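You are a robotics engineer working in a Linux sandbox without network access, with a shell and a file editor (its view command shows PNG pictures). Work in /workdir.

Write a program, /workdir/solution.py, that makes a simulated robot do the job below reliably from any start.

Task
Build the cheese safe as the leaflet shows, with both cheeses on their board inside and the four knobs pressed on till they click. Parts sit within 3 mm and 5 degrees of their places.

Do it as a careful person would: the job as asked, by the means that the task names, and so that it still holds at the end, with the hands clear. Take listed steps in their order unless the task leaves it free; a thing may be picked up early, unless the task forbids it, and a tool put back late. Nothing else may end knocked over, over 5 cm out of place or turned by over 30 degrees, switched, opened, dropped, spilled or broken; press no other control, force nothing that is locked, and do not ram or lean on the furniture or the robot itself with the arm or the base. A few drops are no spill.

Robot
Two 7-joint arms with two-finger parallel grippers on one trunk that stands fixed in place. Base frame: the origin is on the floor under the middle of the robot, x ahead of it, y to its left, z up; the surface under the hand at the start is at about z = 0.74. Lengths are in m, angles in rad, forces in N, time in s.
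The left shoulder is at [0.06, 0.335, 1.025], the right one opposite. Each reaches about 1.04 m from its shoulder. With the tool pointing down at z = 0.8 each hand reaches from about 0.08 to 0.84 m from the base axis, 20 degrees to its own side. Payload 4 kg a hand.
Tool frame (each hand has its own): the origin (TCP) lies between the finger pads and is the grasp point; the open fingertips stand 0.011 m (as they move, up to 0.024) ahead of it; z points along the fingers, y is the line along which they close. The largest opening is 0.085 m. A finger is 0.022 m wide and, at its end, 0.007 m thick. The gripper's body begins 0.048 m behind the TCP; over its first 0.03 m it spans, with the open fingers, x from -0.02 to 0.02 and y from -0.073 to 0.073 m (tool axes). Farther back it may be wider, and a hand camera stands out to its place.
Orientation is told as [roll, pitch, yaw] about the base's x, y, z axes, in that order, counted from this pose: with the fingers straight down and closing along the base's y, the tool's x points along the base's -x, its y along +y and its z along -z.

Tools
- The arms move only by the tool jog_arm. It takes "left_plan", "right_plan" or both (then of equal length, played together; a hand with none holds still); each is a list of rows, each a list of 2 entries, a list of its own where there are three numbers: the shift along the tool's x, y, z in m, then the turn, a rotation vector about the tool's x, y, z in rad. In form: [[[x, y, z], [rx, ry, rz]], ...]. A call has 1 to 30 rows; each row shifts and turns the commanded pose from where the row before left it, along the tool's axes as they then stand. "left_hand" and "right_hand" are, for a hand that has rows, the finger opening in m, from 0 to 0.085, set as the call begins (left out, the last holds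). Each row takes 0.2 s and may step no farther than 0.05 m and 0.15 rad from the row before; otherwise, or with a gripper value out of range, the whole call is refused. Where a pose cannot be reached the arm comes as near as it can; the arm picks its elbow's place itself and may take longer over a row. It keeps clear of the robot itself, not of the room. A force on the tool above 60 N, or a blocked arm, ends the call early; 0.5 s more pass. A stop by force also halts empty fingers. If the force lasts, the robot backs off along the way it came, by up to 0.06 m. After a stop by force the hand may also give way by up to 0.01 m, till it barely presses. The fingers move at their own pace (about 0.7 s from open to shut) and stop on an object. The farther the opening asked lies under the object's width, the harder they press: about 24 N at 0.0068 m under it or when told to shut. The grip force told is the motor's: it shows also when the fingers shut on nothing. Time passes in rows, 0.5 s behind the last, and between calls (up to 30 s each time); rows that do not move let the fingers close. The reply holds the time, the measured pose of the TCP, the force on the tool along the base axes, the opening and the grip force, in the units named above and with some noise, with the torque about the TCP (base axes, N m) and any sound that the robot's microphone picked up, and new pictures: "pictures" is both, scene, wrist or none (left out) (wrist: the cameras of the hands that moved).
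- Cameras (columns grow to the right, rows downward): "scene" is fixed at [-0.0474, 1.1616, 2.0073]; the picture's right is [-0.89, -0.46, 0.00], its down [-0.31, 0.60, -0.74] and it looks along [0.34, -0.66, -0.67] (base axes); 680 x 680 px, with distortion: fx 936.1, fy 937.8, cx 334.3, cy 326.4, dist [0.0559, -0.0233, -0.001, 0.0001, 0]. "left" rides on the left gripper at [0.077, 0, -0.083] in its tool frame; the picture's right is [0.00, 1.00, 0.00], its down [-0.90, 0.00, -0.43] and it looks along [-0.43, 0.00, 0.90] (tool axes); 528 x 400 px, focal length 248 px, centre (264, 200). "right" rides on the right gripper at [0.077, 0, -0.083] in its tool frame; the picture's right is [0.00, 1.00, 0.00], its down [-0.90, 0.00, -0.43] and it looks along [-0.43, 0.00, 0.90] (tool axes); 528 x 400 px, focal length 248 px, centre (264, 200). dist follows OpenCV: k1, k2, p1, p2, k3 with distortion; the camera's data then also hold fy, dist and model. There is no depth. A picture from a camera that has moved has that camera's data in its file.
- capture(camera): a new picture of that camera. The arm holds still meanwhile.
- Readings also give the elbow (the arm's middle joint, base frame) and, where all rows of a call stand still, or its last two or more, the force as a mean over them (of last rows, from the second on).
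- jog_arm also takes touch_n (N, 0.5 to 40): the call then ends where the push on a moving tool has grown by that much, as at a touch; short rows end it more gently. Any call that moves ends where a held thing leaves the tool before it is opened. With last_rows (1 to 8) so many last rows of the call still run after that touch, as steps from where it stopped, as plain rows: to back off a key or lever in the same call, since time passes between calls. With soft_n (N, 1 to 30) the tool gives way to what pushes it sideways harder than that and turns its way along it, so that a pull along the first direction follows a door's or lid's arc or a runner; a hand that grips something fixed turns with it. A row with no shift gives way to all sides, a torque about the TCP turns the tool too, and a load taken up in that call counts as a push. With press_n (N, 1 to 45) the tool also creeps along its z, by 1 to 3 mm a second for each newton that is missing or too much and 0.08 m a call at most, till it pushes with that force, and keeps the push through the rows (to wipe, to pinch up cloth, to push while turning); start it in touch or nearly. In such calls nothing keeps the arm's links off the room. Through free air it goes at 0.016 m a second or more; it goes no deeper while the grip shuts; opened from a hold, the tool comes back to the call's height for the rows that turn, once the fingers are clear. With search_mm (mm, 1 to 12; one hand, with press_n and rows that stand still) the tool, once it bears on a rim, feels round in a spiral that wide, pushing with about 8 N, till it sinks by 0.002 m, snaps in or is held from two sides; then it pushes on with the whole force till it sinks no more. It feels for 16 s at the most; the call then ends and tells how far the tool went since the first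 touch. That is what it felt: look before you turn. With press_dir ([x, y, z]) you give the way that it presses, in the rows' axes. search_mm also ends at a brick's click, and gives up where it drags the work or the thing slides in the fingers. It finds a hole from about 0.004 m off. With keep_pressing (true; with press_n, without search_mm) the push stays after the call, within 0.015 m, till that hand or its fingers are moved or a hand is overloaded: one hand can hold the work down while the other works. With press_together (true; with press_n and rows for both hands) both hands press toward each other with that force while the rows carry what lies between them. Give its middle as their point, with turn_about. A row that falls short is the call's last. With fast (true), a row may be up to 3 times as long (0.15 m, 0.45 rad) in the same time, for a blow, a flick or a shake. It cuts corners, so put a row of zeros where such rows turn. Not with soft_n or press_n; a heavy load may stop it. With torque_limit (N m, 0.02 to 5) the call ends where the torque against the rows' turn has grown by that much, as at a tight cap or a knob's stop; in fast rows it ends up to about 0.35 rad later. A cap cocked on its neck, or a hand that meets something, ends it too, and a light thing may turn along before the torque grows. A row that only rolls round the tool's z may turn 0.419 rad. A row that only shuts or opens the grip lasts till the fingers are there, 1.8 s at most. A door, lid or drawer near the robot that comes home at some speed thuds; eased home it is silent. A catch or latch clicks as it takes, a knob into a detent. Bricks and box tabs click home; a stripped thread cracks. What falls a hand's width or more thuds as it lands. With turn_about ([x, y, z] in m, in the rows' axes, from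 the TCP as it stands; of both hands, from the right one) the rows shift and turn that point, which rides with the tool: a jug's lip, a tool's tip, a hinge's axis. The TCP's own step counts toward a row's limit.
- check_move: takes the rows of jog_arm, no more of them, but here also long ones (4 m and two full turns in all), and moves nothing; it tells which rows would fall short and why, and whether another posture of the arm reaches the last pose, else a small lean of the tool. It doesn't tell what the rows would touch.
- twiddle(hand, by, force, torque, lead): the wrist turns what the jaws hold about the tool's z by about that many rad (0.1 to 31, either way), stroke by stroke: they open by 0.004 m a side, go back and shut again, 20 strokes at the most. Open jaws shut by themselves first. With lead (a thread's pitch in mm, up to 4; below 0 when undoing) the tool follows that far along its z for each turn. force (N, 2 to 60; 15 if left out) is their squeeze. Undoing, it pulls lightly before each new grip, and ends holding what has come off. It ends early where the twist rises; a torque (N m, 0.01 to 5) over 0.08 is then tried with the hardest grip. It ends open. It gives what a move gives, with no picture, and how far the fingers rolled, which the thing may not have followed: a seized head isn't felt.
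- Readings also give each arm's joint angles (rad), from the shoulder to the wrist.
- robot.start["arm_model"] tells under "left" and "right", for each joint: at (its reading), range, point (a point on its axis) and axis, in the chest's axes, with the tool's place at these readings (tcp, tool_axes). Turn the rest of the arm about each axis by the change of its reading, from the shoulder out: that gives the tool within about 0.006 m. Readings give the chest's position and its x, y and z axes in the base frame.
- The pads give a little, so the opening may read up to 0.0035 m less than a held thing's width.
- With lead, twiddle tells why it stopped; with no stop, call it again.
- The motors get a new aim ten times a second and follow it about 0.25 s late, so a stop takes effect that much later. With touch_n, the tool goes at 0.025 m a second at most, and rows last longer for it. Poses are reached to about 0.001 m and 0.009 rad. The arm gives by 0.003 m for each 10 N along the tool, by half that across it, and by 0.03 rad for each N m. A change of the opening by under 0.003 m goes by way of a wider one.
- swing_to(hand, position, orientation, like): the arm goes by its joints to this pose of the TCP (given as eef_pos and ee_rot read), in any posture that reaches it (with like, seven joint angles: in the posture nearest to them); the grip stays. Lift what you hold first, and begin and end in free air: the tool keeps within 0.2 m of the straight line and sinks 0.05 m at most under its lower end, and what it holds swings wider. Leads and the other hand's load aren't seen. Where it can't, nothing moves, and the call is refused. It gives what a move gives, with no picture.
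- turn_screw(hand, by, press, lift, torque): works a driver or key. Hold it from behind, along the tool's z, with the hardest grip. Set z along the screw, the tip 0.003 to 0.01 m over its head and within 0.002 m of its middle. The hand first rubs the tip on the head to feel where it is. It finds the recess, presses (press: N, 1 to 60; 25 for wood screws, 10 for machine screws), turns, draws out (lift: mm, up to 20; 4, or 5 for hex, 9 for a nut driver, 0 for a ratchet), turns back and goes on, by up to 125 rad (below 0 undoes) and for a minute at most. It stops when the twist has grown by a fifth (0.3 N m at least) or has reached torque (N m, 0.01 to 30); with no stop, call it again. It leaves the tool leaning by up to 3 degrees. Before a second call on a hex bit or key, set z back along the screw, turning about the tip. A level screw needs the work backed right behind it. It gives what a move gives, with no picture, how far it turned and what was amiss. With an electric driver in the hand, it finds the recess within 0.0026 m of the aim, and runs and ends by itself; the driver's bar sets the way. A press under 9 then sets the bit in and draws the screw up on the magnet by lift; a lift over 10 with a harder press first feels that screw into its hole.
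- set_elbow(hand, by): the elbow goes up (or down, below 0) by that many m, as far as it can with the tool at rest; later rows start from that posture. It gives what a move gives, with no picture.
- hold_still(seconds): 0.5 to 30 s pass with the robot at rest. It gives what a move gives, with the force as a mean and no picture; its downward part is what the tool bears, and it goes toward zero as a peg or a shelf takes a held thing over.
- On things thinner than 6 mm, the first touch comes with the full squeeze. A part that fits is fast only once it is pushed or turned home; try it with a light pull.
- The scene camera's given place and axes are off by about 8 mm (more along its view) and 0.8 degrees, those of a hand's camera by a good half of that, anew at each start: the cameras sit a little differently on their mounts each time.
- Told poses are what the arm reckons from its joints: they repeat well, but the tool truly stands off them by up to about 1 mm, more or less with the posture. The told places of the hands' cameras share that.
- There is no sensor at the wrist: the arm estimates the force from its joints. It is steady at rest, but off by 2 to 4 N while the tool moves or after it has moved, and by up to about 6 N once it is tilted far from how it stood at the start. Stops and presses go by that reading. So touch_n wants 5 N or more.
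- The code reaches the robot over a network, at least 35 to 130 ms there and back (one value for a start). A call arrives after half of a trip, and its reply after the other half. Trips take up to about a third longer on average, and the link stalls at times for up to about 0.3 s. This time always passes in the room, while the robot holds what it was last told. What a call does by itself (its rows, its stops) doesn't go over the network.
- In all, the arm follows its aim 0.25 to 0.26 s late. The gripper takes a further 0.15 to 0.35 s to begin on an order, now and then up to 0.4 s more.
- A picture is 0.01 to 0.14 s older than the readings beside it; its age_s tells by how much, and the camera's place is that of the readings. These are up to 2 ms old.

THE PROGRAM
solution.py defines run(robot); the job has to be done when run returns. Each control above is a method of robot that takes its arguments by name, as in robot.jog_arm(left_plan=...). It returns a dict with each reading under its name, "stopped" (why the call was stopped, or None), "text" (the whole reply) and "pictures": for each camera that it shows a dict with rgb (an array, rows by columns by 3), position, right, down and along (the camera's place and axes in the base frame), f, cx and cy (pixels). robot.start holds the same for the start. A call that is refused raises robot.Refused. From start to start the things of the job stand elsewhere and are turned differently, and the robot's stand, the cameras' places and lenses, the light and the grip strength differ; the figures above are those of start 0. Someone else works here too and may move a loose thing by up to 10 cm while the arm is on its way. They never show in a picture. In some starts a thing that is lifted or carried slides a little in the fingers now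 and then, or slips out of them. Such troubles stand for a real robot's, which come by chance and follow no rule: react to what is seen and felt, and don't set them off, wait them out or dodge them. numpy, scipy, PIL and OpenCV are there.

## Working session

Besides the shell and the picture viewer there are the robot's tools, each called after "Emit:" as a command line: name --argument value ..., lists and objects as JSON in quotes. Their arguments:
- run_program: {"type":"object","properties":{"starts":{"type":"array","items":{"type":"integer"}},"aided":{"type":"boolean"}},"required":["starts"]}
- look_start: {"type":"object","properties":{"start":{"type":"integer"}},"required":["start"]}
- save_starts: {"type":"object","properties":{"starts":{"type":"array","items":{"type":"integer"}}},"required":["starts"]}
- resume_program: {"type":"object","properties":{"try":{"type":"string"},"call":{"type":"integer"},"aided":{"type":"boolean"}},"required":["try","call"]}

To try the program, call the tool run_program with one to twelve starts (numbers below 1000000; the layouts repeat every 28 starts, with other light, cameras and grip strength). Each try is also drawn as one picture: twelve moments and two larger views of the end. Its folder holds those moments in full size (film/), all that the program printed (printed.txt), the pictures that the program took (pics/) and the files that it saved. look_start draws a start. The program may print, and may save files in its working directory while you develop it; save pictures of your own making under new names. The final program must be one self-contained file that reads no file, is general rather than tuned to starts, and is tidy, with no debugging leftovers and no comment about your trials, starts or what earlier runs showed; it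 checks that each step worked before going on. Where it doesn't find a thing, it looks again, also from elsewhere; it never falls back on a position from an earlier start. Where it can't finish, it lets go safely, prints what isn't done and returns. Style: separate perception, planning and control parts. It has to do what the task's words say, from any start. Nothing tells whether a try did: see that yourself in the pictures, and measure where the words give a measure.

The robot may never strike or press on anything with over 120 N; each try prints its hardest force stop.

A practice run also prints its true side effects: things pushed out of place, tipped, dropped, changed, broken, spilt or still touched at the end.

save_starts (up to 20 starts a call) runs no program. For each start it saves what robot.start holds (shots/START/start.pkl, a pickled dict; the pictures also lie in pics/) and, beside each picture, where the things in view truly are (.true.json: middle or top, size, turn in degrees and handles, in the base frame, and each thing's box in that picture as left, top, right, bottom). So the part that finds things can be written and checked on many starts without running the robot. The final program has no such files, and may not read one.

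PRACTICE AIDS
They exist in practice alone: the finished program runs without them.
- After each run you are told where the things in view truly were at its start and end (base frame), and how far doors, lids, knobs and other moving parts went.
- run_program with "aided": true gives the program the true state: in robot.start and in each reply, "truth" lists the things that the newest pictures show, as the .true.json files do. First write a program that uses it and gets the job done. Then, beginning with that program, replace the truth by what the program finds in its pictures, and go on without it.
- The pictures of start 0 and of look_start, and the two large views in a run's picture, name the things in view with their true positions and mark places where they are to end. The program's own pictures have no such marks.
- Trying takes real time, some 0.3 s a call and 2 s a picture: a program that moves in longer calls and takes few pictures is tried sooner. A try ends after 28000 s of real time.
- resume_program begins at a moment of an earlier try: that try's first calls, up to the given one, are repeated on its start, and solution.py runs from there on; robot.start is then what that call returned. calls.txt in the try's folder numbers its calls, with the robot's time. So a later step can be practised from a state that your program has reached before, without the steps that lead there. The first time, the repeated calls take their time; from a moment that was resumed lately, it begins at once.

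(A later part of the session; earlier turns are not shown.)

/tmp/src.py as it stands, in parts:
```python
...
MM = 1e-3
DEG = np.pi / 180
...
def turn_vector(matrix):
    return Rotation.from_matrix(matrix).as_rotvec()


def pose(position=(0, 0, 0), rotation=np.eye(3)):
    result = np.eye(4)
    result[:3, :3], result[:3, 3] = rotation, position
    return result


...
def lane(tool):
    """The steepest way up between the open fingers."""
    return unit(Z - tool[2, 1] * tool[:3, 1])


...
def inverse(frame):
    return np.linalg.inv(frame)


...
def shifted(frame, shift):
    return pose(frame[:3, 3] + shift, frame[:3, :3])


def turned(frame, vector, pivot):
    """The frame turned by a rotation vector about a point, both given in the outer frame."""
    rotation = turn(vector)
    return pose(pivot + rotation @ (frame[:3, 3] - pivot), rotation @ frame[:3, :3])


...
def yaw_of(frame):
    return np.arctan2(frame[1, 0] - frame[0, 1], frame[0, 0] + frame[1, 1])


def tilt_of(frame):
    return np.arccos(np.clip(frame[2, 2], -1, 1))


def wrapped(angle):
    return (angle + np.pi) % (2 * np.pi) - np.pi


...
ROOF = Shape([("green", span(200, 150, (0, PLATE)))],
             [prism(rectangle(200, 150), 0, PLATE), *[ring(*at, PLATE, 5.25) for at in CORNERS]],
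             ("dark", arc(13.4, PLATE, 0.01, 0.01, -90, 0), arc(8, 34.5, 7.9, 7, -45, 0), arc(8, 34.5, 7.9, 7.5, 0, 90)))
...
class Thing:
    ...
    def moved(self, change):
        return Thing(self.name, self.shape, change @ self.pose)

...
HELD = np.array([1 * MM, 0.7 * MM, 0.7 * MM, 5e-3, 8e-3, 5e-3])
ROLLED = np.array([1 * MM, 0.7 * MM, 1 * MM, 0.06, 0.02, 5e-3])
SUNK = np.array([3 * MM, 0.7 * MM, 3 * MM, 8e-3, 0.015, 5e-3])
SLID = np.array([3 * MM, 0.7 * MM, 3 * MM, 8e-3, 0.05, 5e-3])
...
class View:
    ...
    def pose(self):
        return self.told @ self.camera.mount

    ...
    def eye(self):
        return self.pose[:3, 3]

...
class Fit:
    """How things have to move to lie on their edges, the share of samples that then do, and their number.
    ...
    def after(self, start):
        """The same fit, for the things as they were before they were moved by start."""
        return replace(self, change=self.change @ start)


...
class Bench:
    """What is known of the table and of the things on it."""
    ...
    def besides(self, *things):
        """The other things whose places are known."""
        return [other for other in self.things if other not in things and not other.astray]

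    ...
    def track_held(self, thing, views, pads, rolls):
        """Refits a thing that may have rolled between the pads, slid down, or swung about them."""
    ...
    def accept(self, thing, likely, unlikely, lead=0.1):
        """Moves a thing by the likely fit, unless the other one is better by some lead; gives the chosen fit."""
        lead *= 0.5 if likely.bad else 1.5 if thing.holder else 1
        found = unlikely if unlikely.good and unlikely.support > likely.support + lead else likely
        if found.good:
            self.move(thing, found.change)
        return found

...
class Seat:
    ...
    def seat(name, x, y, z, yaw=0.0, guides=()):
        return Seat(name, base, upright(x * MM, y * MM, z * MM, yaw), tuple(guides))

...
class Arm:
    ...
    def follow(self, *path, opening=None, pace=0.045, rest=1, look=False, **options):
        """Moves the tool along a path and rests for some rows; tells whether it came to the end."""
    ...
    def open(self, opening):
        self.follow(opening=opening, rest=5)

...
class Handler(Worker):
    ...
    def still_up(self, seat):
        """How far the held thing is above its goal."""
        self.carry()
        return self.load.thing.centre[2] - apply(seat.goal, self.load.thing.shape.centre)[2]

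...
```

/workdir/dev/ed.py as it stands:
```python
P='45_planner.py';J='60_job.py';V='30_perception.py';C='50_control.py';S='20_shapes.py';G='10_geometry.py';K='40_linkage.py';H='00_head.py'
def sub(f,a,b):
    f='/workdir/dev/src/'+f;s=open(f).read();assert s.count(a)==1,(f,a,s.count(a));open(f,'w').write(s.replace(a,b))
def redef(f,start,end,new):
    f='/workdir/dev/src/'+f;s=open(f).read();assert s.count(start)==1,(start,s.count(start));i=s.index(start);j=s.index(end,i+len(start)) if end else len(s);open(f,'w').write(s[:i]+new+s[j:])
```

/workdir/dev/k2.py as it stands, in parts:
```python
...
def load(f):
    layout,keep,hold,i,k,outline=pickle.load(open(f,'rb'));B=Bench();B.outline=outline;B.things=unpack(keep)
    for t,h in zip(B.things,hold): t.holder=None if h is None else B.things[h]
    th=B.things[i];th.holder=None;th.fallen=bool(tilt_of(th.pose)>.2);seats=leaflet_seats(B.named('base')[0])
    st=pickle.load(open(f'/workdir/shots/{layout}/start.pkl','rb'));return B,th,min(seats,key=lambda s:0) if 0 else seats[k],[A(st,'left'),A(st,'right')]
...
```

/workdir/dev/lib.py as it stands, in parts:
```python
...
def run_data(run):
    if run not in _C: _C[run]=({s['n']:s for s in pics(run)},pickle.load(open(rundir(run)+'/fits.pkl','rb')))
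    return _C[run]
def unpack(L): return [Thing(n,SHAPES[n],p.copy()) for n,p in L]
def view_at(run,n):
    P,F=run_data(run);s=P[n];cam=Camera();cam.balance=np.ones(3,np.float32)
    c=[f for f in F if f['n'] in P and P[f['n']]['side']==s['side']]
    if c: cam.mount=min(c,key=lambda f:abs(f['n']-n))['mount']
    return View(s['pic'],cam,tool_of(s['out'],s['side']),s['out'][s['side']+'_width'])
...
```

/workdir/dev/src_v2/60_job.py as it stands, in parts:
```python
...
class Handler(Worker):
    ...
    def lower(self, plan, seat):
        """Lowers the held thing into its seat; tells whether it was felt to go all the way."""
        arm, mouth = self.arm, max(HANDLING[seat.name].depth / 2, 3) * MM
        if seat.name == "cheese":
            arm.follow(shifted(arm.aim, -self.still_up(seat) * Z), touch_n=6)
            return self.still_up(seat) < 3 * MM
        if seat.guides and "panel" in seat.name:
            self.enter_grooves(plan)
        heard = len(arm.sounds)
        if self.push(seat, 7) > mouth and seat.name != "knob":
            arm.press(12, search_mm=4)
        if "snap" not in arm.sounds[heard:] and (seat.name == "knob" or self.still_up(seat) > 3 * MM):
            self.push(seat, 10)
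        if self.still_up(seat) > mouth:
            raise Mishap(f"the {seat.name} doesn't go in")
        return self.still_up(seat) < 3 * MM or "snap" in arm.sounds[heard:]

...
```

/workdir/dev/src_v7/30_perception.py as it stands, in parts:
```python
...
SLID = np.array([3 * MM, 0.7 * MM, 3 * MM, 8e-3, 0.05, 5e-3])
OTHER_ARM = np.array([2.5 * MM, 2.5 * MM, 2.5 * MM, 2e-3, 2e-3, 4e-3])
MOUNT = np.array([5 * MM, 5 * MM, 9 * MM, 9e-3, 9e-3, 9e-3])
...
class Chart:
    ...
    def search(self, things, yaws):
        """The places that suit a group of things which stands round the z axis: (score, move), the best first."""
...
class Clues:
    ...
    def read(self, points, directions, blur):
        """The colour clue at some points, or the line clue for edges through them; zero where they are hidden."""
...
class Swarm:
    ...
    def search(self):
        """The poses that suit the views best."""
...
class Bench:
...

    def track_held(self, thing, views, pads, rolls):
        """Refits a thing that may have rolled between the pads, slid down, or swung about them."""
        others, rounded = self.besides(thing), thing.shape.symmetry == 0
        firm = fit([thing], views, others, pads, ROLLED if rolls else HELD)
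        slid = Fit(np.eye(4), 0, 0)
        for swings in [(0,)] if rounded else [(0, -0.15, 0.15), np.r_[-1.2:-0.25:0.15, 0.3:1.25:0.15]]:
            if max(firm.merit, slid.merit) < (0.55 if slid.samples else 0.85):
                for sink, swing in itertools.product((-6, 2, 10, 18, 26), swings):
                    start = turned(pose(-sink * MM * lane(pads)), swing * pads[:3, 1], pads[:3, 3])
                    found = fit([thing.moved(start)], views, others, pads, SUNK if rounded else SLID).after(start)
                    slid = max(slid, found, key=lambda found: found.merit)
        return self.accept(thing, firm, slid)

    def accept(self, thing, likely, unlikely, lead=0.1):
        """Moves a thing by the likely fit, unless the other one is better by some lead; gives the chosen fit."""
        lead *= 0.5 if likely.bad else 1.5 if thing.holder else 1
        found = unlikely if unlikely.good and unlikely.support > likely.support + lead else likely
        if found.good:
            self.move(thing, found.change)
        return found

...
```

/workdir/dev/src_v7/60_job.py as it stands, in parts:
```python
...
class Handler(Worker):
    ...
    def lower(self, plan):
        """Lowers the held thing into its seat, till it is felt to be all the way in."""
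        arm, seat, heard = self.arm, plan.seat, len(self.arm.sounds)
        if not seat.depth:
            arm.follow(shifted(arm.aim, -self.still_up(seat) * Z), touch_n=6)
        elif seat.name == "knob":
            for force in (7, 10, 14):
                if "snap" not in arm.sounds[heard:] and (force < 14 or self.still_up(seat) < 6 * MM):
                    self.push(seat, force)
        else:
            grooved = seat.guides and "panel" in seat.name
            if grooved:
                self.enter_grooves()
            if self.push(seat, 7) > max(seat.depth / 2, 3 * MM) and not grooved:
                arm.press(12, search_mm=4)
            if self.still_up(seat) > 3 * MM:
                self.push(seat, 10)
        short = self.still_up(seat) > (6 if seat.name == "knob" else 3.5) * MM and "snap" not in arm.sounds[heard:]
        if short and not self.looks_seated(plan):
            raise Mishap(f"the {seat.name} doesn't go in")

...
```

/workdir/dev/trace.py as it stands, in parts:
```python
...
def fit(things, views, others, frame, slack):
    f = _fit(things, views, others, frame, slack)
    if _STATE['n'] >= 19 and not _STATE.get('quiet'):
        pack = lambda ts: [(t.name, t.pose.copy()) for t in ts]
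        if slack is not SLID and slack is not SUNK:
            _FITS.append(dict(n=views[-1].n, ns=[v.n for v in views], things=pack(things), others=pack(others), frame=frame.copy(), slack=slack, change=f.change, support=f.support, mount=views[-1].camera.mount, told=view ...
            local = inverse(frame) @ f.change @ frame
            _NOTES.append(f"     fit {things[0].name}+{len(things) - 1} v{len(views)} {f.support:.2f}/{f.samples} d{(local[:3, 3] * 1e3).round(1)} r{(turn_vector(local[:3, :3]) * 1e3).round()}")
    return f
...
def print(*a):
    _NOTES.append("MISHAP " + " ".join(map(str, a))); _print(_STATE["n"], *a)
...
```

View /workdir/dev/a.png

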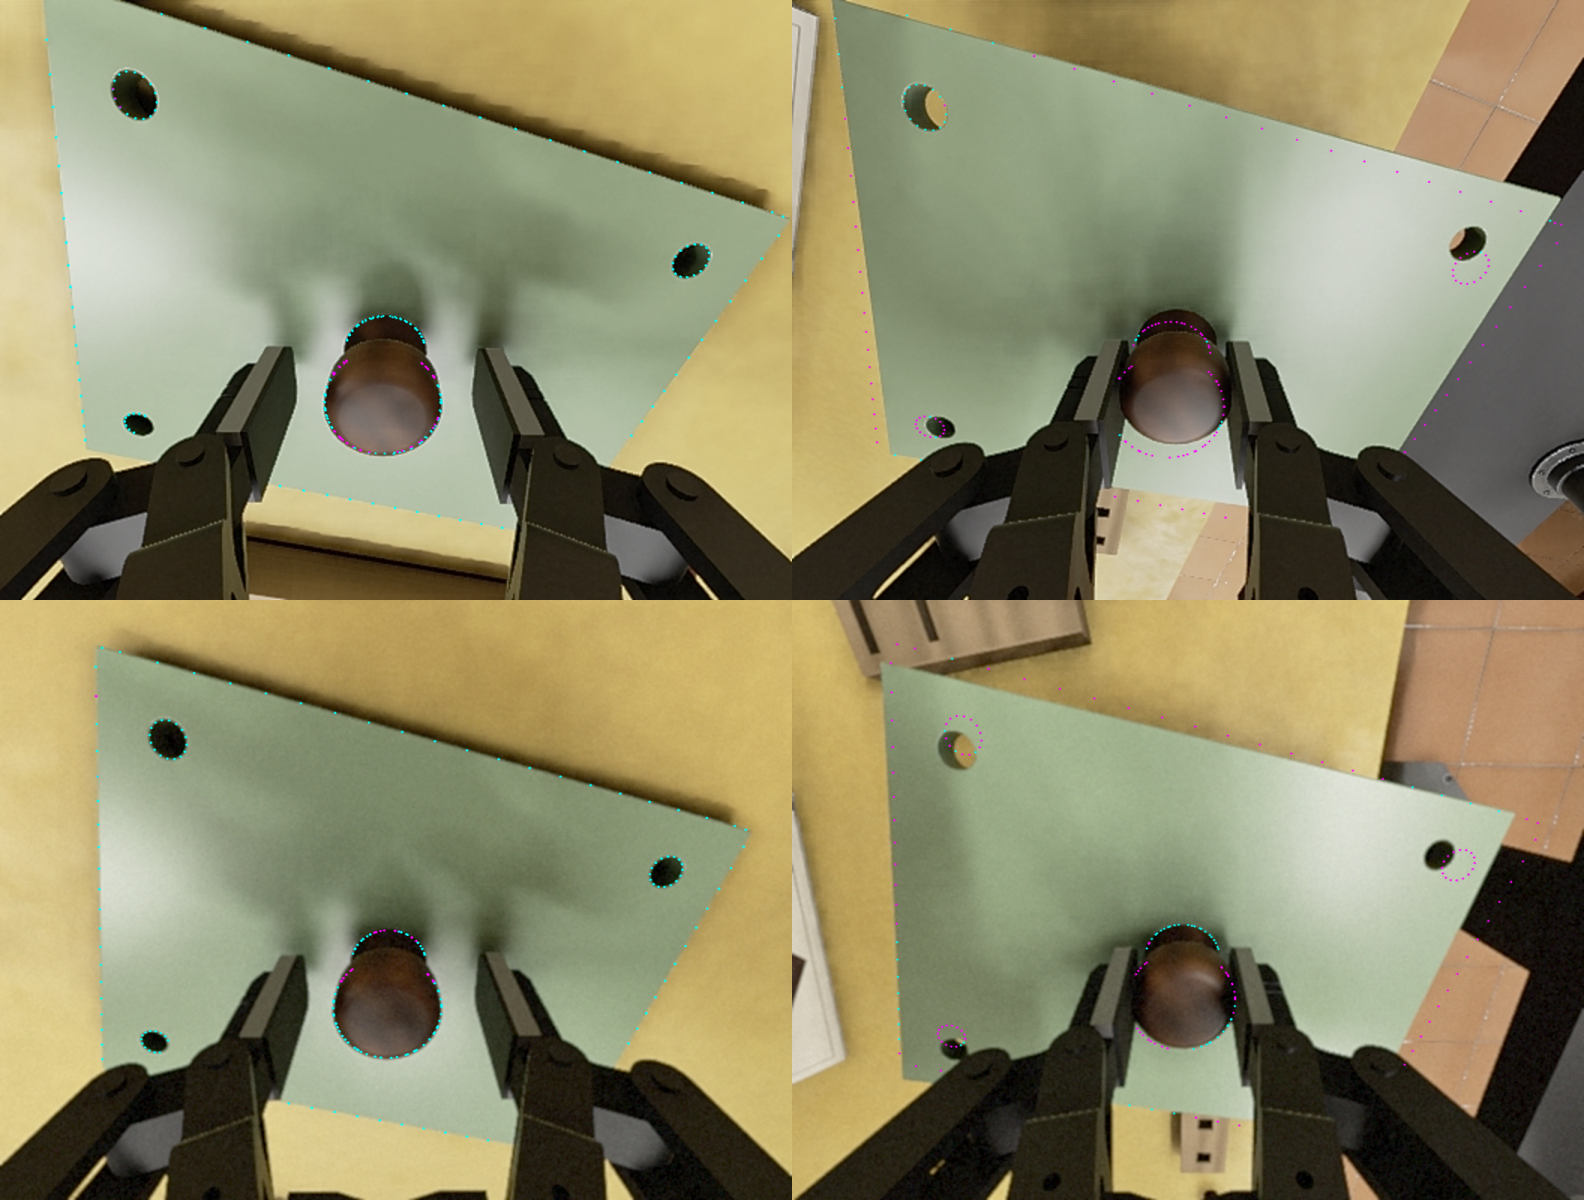

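```bash
cd /workdir/dev; cat > hs.py <<'E'
import sys,glob,re,collections,numpy as np
R=collections.defaultdict(list)
for d in sorted(sum((glob.glob(f'/workdir/runs/{r}_*') for r in sys.argv[1:]),[])):
    try: L=open(d+'/notes.txt').read().split('\nPLAN ')[1:]
    except: continue
    for b in L:
        if '\nVIA' in b[:200] or 'FAULT' in b: continue
        name=re.match(r'(.*?) (left|right)',b).group(1)
        m=re.search(r'TRUE \[(.*?)\] tilt (\S+)\n(?:(?!TRUE).*\n)*?.*?fit '+name+r'\+0 v(\d) (\S+?)/(\d+).*\n *HOLD d\[(.*?)\] r\[(.*?)\]',b)
        if m: R[name].append((d[-12:],np.array(m.group(1).split(),float),m.group(2),m.group(4),np.array(m.group(6).split(),float),np.array(m.group(7).split(),float)))
for n,r in R.items():
    T=np.array([x[1] for x in r]);med=np.median(T,axis=0);print(n,len(r),'median TRUE',med,'support pct',np.percentile([float(x[3]) for x in r],[5,25,50]).round(2))
    for x in r:
        if np.abs(x[1]-med).max()>2.5 or np.abs(x[4]).max()>3 or float(x[2])>2.5: print('   ',x[0],'true',x[1]-med,'tilt',x[2],'firm',x[3],'hold',x[4],x[5].round())
E
python hs.py 025 029 034 | cut -c1-140; sed -n 56,135p src/30_perception.py
```

```text
board 36 median TRUE [0. 0. 0.] support pct [0.67 0.73 0.76]
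    025_start116 true [-0. -0.  5.] tilt 0 firm 0.71 hold [-0.2 -0.5  2.4] [ 1. -4. -1.]
    034_start198 true [ 0. -0.  4.] tilt 0 firm 0.68 hold [0.6 0.1 2.9] [-0.  1.  2.]
    034_start201 true [ 1. -0.  6.] tilt 0 firm 0.49 hold [0.6 0.2 4.8] [ 1. -5. -0.]
cheese 72 median TRUE [0. 0. 0.] support pct [0.66 0.74 0.78]
    025_start115 true [-0. -0.  4.] tilt 1 firm 0.78 hold [ 1.1 -0.2  2.6] [ 0.  2. -0.]
    029_start153 true [-3. -1. -0.] tilt 0 firm 0.82 hold [-0.6  0.   0.1] [ 0.  3. -0.]
    029_start157 true [-1. -0.  1.] tilt 179 firm 0.78 hold [-0.6  0.9 -0.6] [-0.  0. -0.]
    029_start157 true [-0. -0.  1.] tilt 178 firm 0.82 hold [-0.7 -0.1  1.1] [ 0.  5. -0.]
    034_start193 true [-2. -0.  2.] tilt 4 firm 0.77 hold [-0.3  0.4  0.8] [-1. -1. -0.]
post 136 median TRUE [0. 0. 0.] support pct [0.58 0.69 0.74]
    025_start115 true [-1.  0.  3.] tilt 1 firm 0.75 hold [-0.5 -0.5  0. ] [10. -2. -1.]
    025_start115 true [-1. -0.  7.] tilt 3 firm 0.43 hold [-0.4  0.2  5. ] [ -0. -38.   0.]
    025_start130 true [-2.  0. 12.] tilt 0 firm 0.33 hold [-4.   0.1 14.5] [-12.   4.   1.]
    029_start155 true [ 3. -0. -1.] tilt 0 firm 0.70 hold [ 1.4 -0.7 -1. ] [ 5. -2. -2.]
    029_start161 true [-1.  0.  4.] tilt 1 firm 0.70 hold [0.2 0.3 0.9] [-2. 11.  1.]
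    029_start161 true [ 0. -0. 14.] tilt 1 firm 0.46 hold [ 1.9 -0.1 12.7] [ 10. -11.   0.]
    029_start162 true [1. 1. 3.] tilt 1 firm 0.77 hold [-0.1  0.   0.2] [ 5.  4. -1.]
    029_start162 true [-1. -0.  3.] tilt 1 firm 0.63 hold [-0.5  0.1 -0.1] [ 1.  6. -0.]
short panel 68 median TRUE [0. 0. 1.] support pct [0.56 0.64 0.68]
    025_start113 true [-0.  0. -3.] tilt 1 firm 0.55 hold [ 1.1  0.1 -1. ] [-4. -1. -1.]
    025_start115 true [ 1. -0.  4.] tilt 0 firm 0.67 hold [ 0.9 -1.2  2.2] [-5. -4. -4.]
    025_start115 true [1. 0. 3.] tilt 0 firm 0.69 hold [ 2.2 -0.9  0.9] [-6.  2. -6.]
    025_start115 true [ 1. -0.  4.] tilt 0 firm 0.70 hold [ 2.1 -1.1  1.4] [-8. -4. -5.]
    025_start115 true [1. 0. 7.] tilt 0 firm 0.68 hold [ 1.9 -1.3  0.1] [-10.  -3.  -3.]
    025_start115 true [ 0. -0.  5.] tilt 0 firm 0.68 hold [ 0.9 -0.5  1.5] [ 1. -4.  0.]
    025_start130 true [ 0.  0. 16.] tilt 0 firm 0.46 hold [ 0.3  0.5 16.4] [-6.  1.  2.]
    029_start157 true [-1.  0. -3.] tilt 0 firm 0.65 hold [-0.6  0.2 -0.4] [ 4. -4. -1.]
    029_start158 true [-7.  0. -9.] tilt 12 firm 0.40 hold [ -1.5   0.3 -11.7] [  9. 193.  -3.]
    029_start162 true [-1.  0.  6.] tilt 0 firm 0.70 hold [ 0.4 -0.2  2.2] [2. 4. 2.]
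    034_start197 true [ 0. -0.  4.] tilt 1 firm 0.53 hold [ 0.7 -0.4  0.3] [ 3. 10.  2.]
    034_start199 true [-0.  0.  8.] tilt 0 firm 0.59 hold [0.2 0.1 6.9] [-2.  9.  1.]
long panel 55 median TRUE [0. 0. 1.] support pct [0.58 0.66 0.69]
    025_start112 true [-1.  0.  6.] tilt 0 firm 0.55 hold [-0.2  0.2  6.2] [-6. 12. -0.]
    029_start153 true [-1. -0. 16.] tilt 0 firm 0.55 hold [ 0.5  0.4 15.4] [-8.  2.  1.]
    029_start153 true [-3. -0.  1.] tilt 1 firm 0.75 hold [-0.3  0.2  0.5] [-4.  0.  0.]
    029_start155 true [2. 0. 3.] tilt 0 firm 0.68 hold [-1.  -0.3  2.1] [-0.  4. -0.]
    029_start155 true [ 1.  0. -3.] tilt 0 firm 0.67 hold [-1.2 -0.5 -1.7] [ 0. -3. -2.]
roof 29 median TRUE [0. 0. 1.] support pct [0.62 0.66 0.68]
    034_start201 true [ 1. -1.  5.] tilt 1 firm 0.18 hold [-0.2  0.6  4.7] [-1.000e+00  1.088e+03  0.000e+00]
    034_start201 true [1. 0. 5.] tilt 0 firm 0.64 hold [0.7 1.  3.4] [  2.   6. -13.]
knob 110 median TRUE [0. 0. 0.] support pct [0.72 0.81 0.84]
    025_start112 true [-105. -514.  161.] tilt 0 firm 0.75 hold [-0.8 -1.3 -0.8] [-46. -16.   0.]
    025_start113 true [  0. 112.  49.] tilt 0 firm 0.85 hold [ 0.1 -0.2 -0.3] [16. -6.  0.]
    025_start114 true [ -22. -157.   48.] tilt 0 firm 0.77 hold [ 0.4 -1.6 -0.3] [-5. -2.  0.]
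    025_start116 true [-424. -265.  180.] tilt 0 firm 0.75 hold [-0.7 -0.6  0.2] [12. -8.  0.]
    025_start120 true [-2. -0. -1.] tilt 7 firm 0.78 hold [-0.8  0.7 -0.4] [-114.   -8.    0.]
    025_start129 true [  65. -142.   73.] tilt 0 firm 0.81 hold [-0.6 -1.  -0.5] [-7. -7. -0.]
    025_start130 true [ 46. -99.  59.] tilt 0 firm 0.84 hold [0.1 1.1 1.3] [ -5. -17.   0.]
    025_start136 true [-280. -262.  135.] tilt 0 firm 0.87 hold [-0.4 -0.3 -0.6] [  2. -11.   0.]
    029_start152 true [  13. -109.   61.] tilt 0 firm 0.89 hold [ 0.5 -0.1  0.3] [-8. -4. -0.]
    029_start155 true [  38. -381.  182.] tilt 0 firm 0.86 hold [-0.9 -0.8 -0.7] [-10. -18.   0.]
    029_start155 true [ 2. -0. -0.] tilt 12 firm 0.86 hold [ 0.2 -0.1 -0.1] [156.  -6.  -0.]
    029_start157 true [59. 78. 73.] tilt 0 firm 0.85 hold [0.5 0.7 0.6] [-4.  1. -0.]
    029_start161 true [99. 30. 68.] tilt 0 firm 0.94 hold [ 1.3 -0.4 -0.2] [ -6. -16.  -0.]
    029_start161 true [-2. -0.  1.] tilt 14 firm 0.76 hold [-0.5  0.1  0.3] [150. -12.  -1.]
    029_start163 true [  28. -109.   52.] tilt 0 firm 0.79 hold [0.1 0.8 0. ] [-1.  1. -0.]
    034_start186 true [113.  -2.  51.] tilt 0 firm 0.78 hold [-1.   0.2  1. ] [ -5. -17.  -0.]
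    034_start193 true [-1. -0. -0.] tilt 8 firm 0.74 hold [-0.7  0.2 -0.8] [111. -11.  -1.]
    034_start193 true [  -1. -112.   53.] tilt 0 firm 0.59 hold [-0.   0.7  0.1] [-123.    1.   -0.]
    034_start195 true [ -32. -109.   49.] tilt 0 firm 0.87 hold [ 0.6 -0.1  0.2] [ -4. -14.  -0.]
    034_start196 true [-108. -518.  159.] tilt 0 firm 0.90 hold [-0.2  0.3 -0.9] [ 1. -8. -0.]
    034_start197 true [-30. 107.  50.] tilt 0 firm 0.85 hold [ 0.1  0.3 -0.3] [-16.   1.  -0.]
    034_start198 true [ -21. -158.   50.] tilt 0 firm 0.84 hold [-0.6 -0.4 -0.8] [-4. -2.  0.]
    034_start198 true [-0.  0. -0.] tilt 11 firm 0.84 hold [ 0.4 -0.6 -1.1] [-138.   -3.   -0.]
    034_start200 true [-136. -482.  178.] tilt 0 firm 0.81 hold [ 0.2  0.1 -0.2] [ 2. -7.  0.]
    034_start201 true [  79. -141.   52.] tilt 0 firm 0.78 hold [ 0.7  1.3 -0.2] [1. 4. 0.]
    034_start201 true [1. 1. 3.] tilt 0 firm 0.88 hold [-0.1  0.3  1.2] [-8. -7. -0.]
    034_start202 true [  29. -108.   53.] tilt 0 firm 0.72 hold [0.7 0.4 0.2] [-2.  6.  0.]
class View:
    """A picture of a hand camera, with the place it was taken from and the fingers that stand in it."""

    def __init__(self, picture, camera, tool, opening):
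        self.rgb = picture["rgb"].astype(np.float32)
        self.camera, self.tool, self.hand = camera, tool, finger_boxes(opening)
        axes = np.array([picture["right"], picture["down"], picture["along"]]).T
        self.told = pose(picture["position"], turn(turn_vector(axes)))
        self.focal, self.middle = picture["f"], np.array([picture["cx"], picture["cy"]]) - 0.5
        self.size = np.array(self.rgb.shape[1::-1])
        if camera.balance is None:
            camera.balance_on(self.rgb)

    @property
    def pose(self):
        return self.told @ self.camera.mount

    @property
    def eye(self):
        return self.pose[:3, 3]

    def project(self, points):
        local = apply(inverse(self.pose), points)
        return local[..., :2] / np.maximum(local[..., 2:], MM) * self.focal + self.middle

    def rays(self, pixels):
        return np.insert((pixels - self.middle) / self.focal, 2, 1, axis=-1) @ self.pose[:3, :3].T

    def meet(self, pixels, z):
        """Where the rays through some pixels come down to a height."""
        rays = self.rays(pixels)
        return self.eye + rays * ((z - self.eye[2]) / np.minimum(rays[..., 2], -1e-3))[..., None]

    def framed(self, pixels):
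        return ((pixels > 2) & (pixels < self.size - 3)).all(axis=-1)

    def shows(self, points, things=()):
        """Which points lie in the picture with neither the hand nor one of the things before them."""
        seen = self.framed(self.project(points))
        for frame, boxes, grow in [(self.tool, self.hand, MM)] + [(t.pose, t.shape.boxes, -0.2 * MM) for t in things]:
            into = inverse(frame)
            seen[seen] = ~blocked(boxes, apply(into, points[seen]), apply(into, self.eye), grow)
        return seen

    def pixels(self, step=1):
        """A grid over the picture."""
        return np.stack(np.meshgrid(*[np.arange(step // 2, side, step) for side in self.size]), -1)

    def depths(self, things):
        """For each pixel, how far along the view the nearest of the things is."""
        pixels = self.pixels(2)
        rays, nearest = self.rays(pixels).reshape(-1, 3), 9.0
        for thing in things:
            ahead = crossings(thing.shape.boxes, apply(inverse(thing.pose), self.eye), rays @ thing.pose[:3, :3])
            nearest = np.minimum(nearest, ahead.min(axis=1))
        return cv2.resize(nearest.reshape(pixels.shape[:2]), tuple(self.size), interpolation=cv2.INTER_NEAREST)

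    def open_pixels(self, things, materials=None):
        """1 where the picture is taken up neither by the hand nor by the things, or those of their solids that are
        of certain materials."""
        pixels = self.pixels(4)
        seen = self.shows(self.eye + self.rays(pixels).reshape(-1, 3) * 0.2).reshape(pixels.shape[:2])
        mask = np.ones(self.size[::-1], np.float32)
        solids = [(material, apply(thing.pose, cloud)) for thing in things for material, cloud in thing.shape.clouds]
        for material, cloud in sorted(solids, key=lambda solid: solid[1][:, 2].max()):
            ahead = cloud[(cloud - self.eye) @ self.pose[:3, 2] > 0.02]
            if len(ahead):
                hull = cv2.convexHull(self.project(ahead).round().astype(np.int32))
                cv2.fillConvexPoly(mask, hull, int(materials is not None and material not in materials))
        return cv2.erode(mask * cv2.resize(seen.astype(np.float32), tuple(self.size)), np.ones((5, 5)))

    @cached_property
    def materials(self):
        """For each material, how much each pixel looks like it."""
        balanced = cv2.GaussianBlur(self.rgb, (0, 0), 0.7) * self.camera.balance
        hue, saturation, value = cv2.split(cv2.cvtColor(balanced, cv2.COLOR_RGB2HSV))
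        channels = (np.where(hue > 190, hue - 360, hue), saturation, value)
        return {name: np.prod([np.interp(channel, limits, (0, 1, 1, 0)) for channel, limits in zip(channels, ranges)],
                              axis=0).astype(np.float32) for name, ranges in MATERIALS.items()}
```

```bash
cd /workdir/dev; cat > x.py <<'E'
import glob,cv2,json,numpy as np
ims=[]
for n in (316,318,320,326,329,331,333,338):
    f=glob.glob(f'/workdir/runs/033_start186/pics/{n:03d}_*.png')[0];im=cv2.imread(f);c=json.load(open(f[:-3]+'json'))
    d=np.array([0.737,-0.146,0.895])-c['position'];u=int(264+c['f']*d@c['right']/(d@c['along']));v=int(200+c['f']*d@c['down']/(d@c['along']))
    im=cv2.resize((255*(im[v-45:v+45,u-45:u+45]/255)**0.55).astype(np.uint8),None,fx=4.4,fy=4.4,interpolation=cv2.INTER_CUBIC);cv2.putText(im,str(n),(5,20),0,0.6,(0,0,255),2);ims.append(im)
print(c)
cv2.imwrite('a.png',np.vstack([np.hstack(ims[i:i+4]) for i in range(0,len(ims),4)]))
E
python x.py; awk '/^PLAN knob/{c++} c==1' ../runs/034_start186/notes.txt | cut -c1-140 | tail -32
```

```text
{'position': [0.633, -0.3232, 1.1368], 'right': [0.8654, -0.5011, 0.0014], 'down': [-0.4364, -0.7551, -0.4893], 'along': [0.2462, 0.4229, -0.8721], 'f': 247.6, 'cx': 264.0, 'cy': 200.0, 'age_s': 0.104}
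240 jog l t720 r2 p[0.5725, 0.4614, 0.7703] F[2.6, -1.1, 0.1] w0.0448 g0.1 q3 0.01   
241 jog l t722 r6 p[0.5726, 0.4615, 0.7703] F[2.3, -0.7, -0.1] w0.0224 g44.2 q3 0.01 _hand=0  
242 jog l t724 r6 p[0.5721, 0.4614, 0.7957] F[3.9, -1.1, -1.0] w0.0224 g44.0 q3 0.02   
243 jog l t731 r30 p[0.6741, 0.0701, 0.9395] F[2.1, -1.6, -0.5] w0.0224 g44.1 q3 -0.02   
244 jog l t734 r15 p[0.7307, -0.1432, 0.9501] F[1.7, 0.4, -1.5] w0.0224 g44.0 q3 -0.12 wrist  
     TRUE [-0. -0.  1.] tilt 0
     fit base+12 v1 0.73/107 d[-0.5 -0.3 -0.7] r[-1.  2.  0.]
     fit base+12 v1 0.73/107 d[-0.5 -0.4 -0.7] r[-1.  2.  0.]
     fit post+0 v1 0.00/0 d[-0. -0.  0.] r[-0. -0.  0.]
     fit knob+0 v1 0.76/32 d[-0.3  0.7  0.5] r[-6. -2. -0.]
     HOLD d[-0.5  0.7 -0. ] r[-6. -2. -0.]
245 jog l t736 r3 p[0.7315, -0.1418, 0.9256] F[1.6, 0.6, 0.2] w0.0224 g44.0 q3 -0.12 uch_n=8 wrist  
     TRUE [0. 0. 0.] tilt 0
     fit base+12 v1 0.77/80 d[-0.   0.3 -0.3] r[-0.  3.  1.]
     fit base+12 v1 0.76/80 d[-0.   0.3 -0.3] r[-0.  3.  1.]
     fit post+0 v1 0.00/0 d[-0.  0.  0.] r[ 0.  0. -0.]
     fit knob+0 v1 0.84/31 d[-0.4  0.1  0.3] r[-9. -9. -0.]
     HOLD d[-0.9  0.8  0.2] r[-15. -11.  -0.]
246 jog l t738 r3 p[0.7314, -0.1417, 0.9139] F[1.9, 0.4, -1.2] w0.0224 g44.0 q3 -0.11 uch_n=8 wrist  
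     TRUE [ 1.  0. -0.] tilt 1
     fit base+12 v1 0.76/67 d[ 0.1  0.2 -0.4] r[ 2.  2. -1.]
     fit base+12 v1 0.76/67 d[ 0.1  0.1 -0.4] r[ 1.  2. -1.]
     fit post+0 v1 0.00/0 d[-0.  0.  0.] r[ 0.  0. -0.]
     fit knob+0 v1 0.79/30 d[-0.3 -0.   0.5] r[24. -8.  0.]
     HOLD d[-1.2  0.8  0.8] r[  9. -19.  -0.]
247 jog l t739 r2 p[0.7323, -0.1426, 0.9143] F[1.8, -1.5, -1.0] w0.0224 g43.6 q3 -0.12   
248 jog l t741 r3 p[0.7326, -0.143, 0.8997] F[1.5, -0.3, 5.0] w0.0224 g43.8 q3 -0.12 uch_n=7  ['heard: snap']
INSERT knob off [ 0.4 -0.9  0.5]
249 jog l t744 r5 p[0.7323, -0.1427, 0.8998] F[2.9, -1.3, -0.7] w0.0456 g0.0 q3 -0.12 _hand=0.045  
250 jog l t745 r4 p[0.7317, -0.1429, 0.9455] F[1.9, 0.5, -0.8] w0.0456 g0.0 q3 -0.12 wrist  
     fit knob+0 v1 0.96/30 d[ 0.4 -0.3 -0.1] r[0. 0. 0.]
     fit knob+0 v1 0.95/33 d[ 0.4 -0.3 -0.4] r[ 3. -0.  1.]
```

View /workdir/dev/a.png

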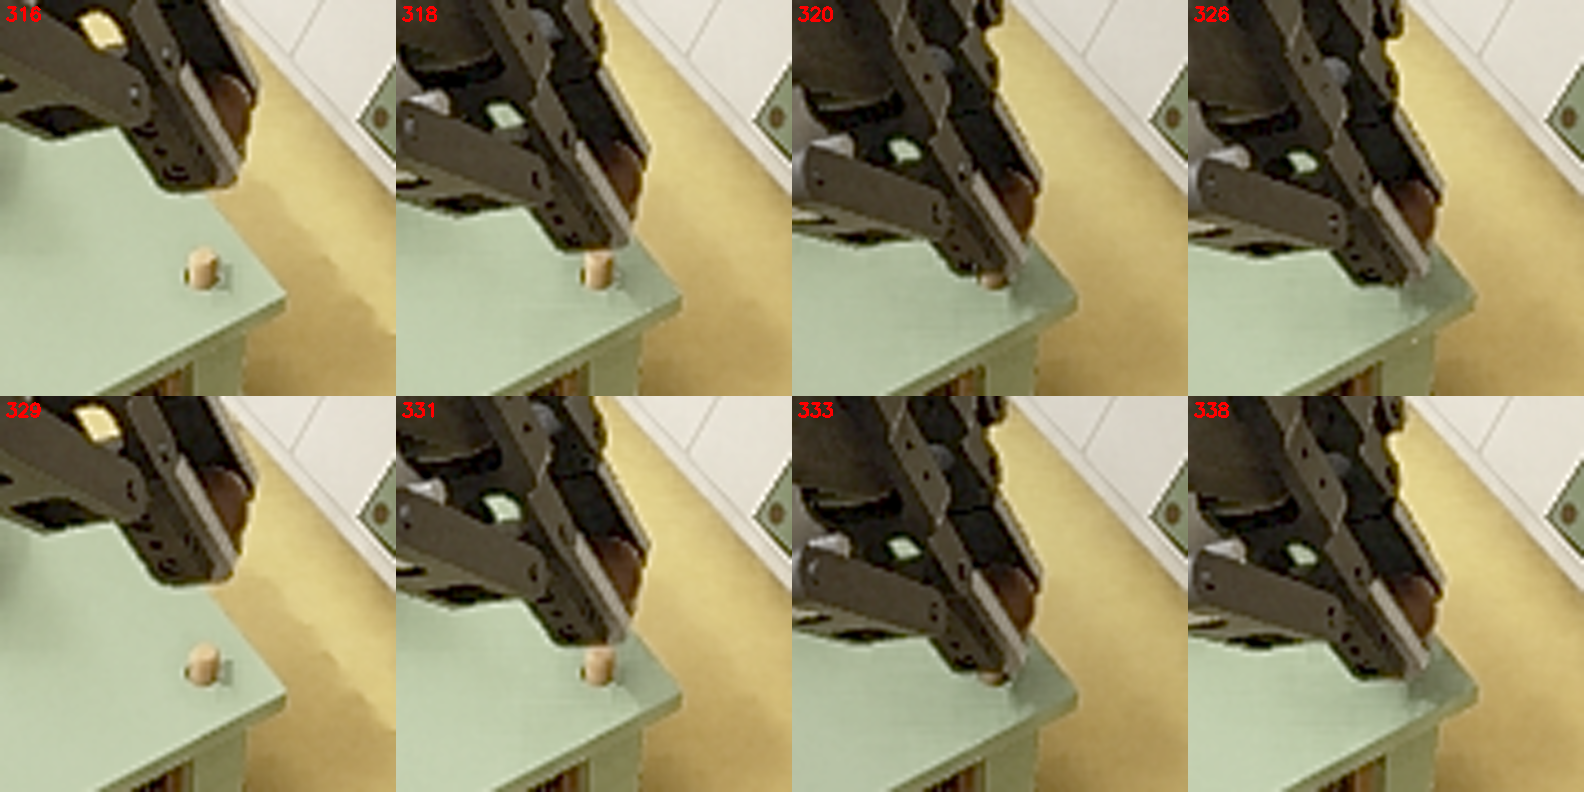

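```bash
cd /workdir/dev; export OMP_NUM_THREADS=1; cat > e1.py <<'E'
from ed import *
sub(V,'''OTHER_ARM =''','''PIVOTED = np.array([3 * MM, 0.7 * MM, 3 * MM, 0.04, 0.05, 0.05])
OTHER_ARM =''')
redef(V,'    def track_held','    def accept','''    def track_held(self, thing, views, pads, rolls):
        """Refits a thing that may have rolled between the pads, slid down, or swung about them."""
        shape, others = thing.shape, self.besides(thing)
        firm, slid = fit([thing], views, others, pads, ROLLED if rolls else HELD), Fit(np.eye(4), 0, 0)
        slack = PIVOTED if shape is ROOF else SLID if shape.symmetry else SUNK
        wide = np.arange(0.3, 1.25 if shape.slender else 0.4, 0.15)
        for swings in [(0, -0.15, 0.15), (*wide, *-wide)] if shape.symmetry else [(0,)]:
            if max(firm.merit, slid.merit) < (0.55 if slid.samples else 0.85):
                for sink, swing in itertools.product((-6, 2, 10, 18, 26), swings):
                    start = turned(pose(-sink * MM * lane(pads)), swing * pads[:3, 1], pads[:3, 3])
                    found = fit([thing.moved(start)], views, others, pads, slack).after(start)
                    slid = max(slid, found, key=lambda found: found.merit)
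        return self.accept(thing, firm, slid)

''')
sub(J,'''        if not seat.depth:
            arm.follow(shifted(arm.aim, -self.still_up(seat) * Z), touch_n=6)
''','''        if seat.name == "cheese":
            arm.follow(shifted(arm.aim, -self.still_up(seat) * Z), touch_n=6)
        elif not seat.carrier:
            arm.follow(shifted(arm.aim, (self.bench.height - arm.aim[2, 3]) * Z), pace=0.004, touch_n=6)
''')
sub(J,'''        short = self.still_up(seat) > (6 if seat.name == "knob" else 3.5) * MM and "snap" not in arm.sounds[heard:]
''','''        short = self.still_up(seat) > np.clip(seat.depth / 2, 3.5 * MM, 7 * MM) and "snap" not in arm.sounds[heard:]
''')
E
python e1.py; sed -i 's/if slack is not SLID and slack is not SUNK:/if not any(slack is s for s in (SLID, SUNK, PIVOTED)):/' trace.py
cat > h4.py <<'E'
# replays the in-hand fits of the roof
import sys
from lib import *
np.set_printoptions(precision=1,suppress=True)
for run in sys.argv[1:]:
    P,F=run_data(run);out=[]
    for f in F:
        if f['n']>0 and f['things'][0][0]=='roof' and np.allclose(f['slack'],HELD):
            B=Bench();th,=unpack(f['things']);B.things=[th]+unpack(f['others']);v=view_at(run,f['ns'][0]);p0=th.pose.copy();t=time.time()
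            r=B.track_held(th,[v],f['frame'],False);e=inverse(f['frame'])@th.pose@inverse(p0)@f['frame']
            tr=P[f['ns'][0]]['out'].get('truth');tr=tr['things'] if isinstance(tr,dict) else tr or []
            m=[t for t in tr if 'roof' in t['name']]
            print(run,f['n'],f"firm {f['support']:.2f} -> {r.support:.2f}/{r.samples}",e[:3,3]/MM,turn_vector(e[:3,:3])/DEG,'tilt %.1f'%(tilt_of(th.pose)/DEG),m and (m[0]['tilt'],(th.centre-m[0]['centre'])/MM, round(np.degrees(wrapped(2*(yaw_of(th.pose)-m[0].get('turn',m[0].get('yaw',0))*DEG)))/2,1)),f'{time.time()-t:.1f}s');out.append(1)
            if len(out)>=(3 if run[-3:] in('193',) else 1): break
E
python h4.py 034_start{193,201,186,192,194,195,196,197,198,199,200,202} 032_start{168,169,170,171}
```

```text
034_start193 247 firm 0.28 -> 0.73/171 [-0.7 -0.8  4.1] [ 3.  -0.  -2.1] tilt 2.9 (3, array([ 0.5, -0.8,  1.4]), np.float64(-0.6)) 0.6s
034_start193 251 firm 0.25 -> 0.72/171 [-0.6 -1.   4. ] [ 3.  -0.1 -2.1] tilt 2.9 (3, array([ 0.7, -1.1,  1.8]), np.float64(-0.1)) 0.6s
034_start193 254 firm 0.25 -> 0.71/173 [-0.6 -1.   3.9] [ 3.1 -0.  -2. ] tilt 2.9 (3, array([ 1.3, -0.7,  1.5]), np.float64(0.1)) 0.5s
034_start201 226 firm 0.18 -> 0.71/165 [1.8 0.1 3.9] [ 0.6 -0.4 -2.2] tilt 0.6 (1, array([-0.6, -0.6,  1.9]), np.float64(-0.5)) 0.6s
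034_start186 229 firm 0.69 -> 0.69/159 [0.1 0.4 0.3] [0.1 0.3 0.1] tilt 0.4 (0, array([-0.5,  0. ,  0.7]), np.float64(0.3)) 0.5s
034_start192 245 firm 0.70 -> 0.70/163 [ 0.2 -0.4 -0.1] [-0.   0.   0.1] tilt 0.4 (0, array([-0. ,  0.2,  1.4]), np.float64(0.4)) 0.6s
034_start194 238 firm 0.71 -> 0.71/146 [0.6 0.2 0.4] [-0.3  0.2 -0. ] tilt 0.3 (0, array([-0.4, -0.6,  0.4]), np.float64(-0.2)) 0.5s
034_start195 217 firm 0.69 -> 0.69/180 [ 0.1  0.5 -0.4] [-0.1 -0.1  0.1] tilt 0.1 (0, array([ 1.4, -0.2,  1.4]), np.float64(0.1)) 0.8s
034_start196 217 firm 0.68 -> 0.68/169 [ 0.2  0.5 -0.2] [0.3 0.  0.2] tilt 0.1 (0, array([-0.9,  0.7,  2.8]), np.float64(0.2)) 0.8s
034_start197 289 firm 0.73 -> 0.73/158 [0.4 0.3 0.3] [-0.1  0.2  0.3] tilt 0.2 (0, array([ 0.1, -0.7,  1.7]), np.float64(-0.0)) 0.7s
034_start198 222 firm 0.62 -> 0.62/161 [-0.1  0.4 -0. ] [ 0.1  0.1 -0.2] tilt 0.2 (0, array([-0.1,  0.2,  1.6]), np.float64(-0.5)) 0.6s
034_start199 215 firm 0.63 -> 0.63/162 [-0.1 -0.1 -0. ] [ 0.1  0.1 -0. ] tilt 0.3 (0, array([0.1, 0. , 2.4]), np.float64(-0.2)) 0.9s
034_start200 252 firm 0.67 -> 0.67/163 [ 0.5 -0.6  0. ] [-0.   0.2 -0.2] tilt 0.5 (0, array([ 0.6, -0.5,  0.3]), np.float64(-0.4)) 0.6s
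034_start202 243 firm 0.65 -> 0.65/164 [ 0.5  1.2 -0. ] [0.2 0.1 0. ] tilt 0.1 (0, array([ 1.1, -1.1,  1.5]), np.float64(0.3)) 1.0s
032_start168 244 firm 0.67 -> 0.67/179 [-0.   1.3 -0.3] [-0.1  0.2 -0.1] tilt 0.3 [] 0.7s
032_start169 226 firm 0.67 -> 0.67/150 [ 0.5  0.2 -0.8] [-0.1 -0.3 -0.1] tilt 0.4 [] 0.6s
032_start170 207 firm 0.70 -> 0.70/154 [-0.5  0.2 -0.2] [ 0.2  0.  -0.1] tilt 0.2 [] 0.6s
032_start171 207 firm 0.67 -> 0.67/160 [ 0.   0.6 -0.4] [ 0.  -0.1 -0.1] tilt 0.1 [] 0.8s
```

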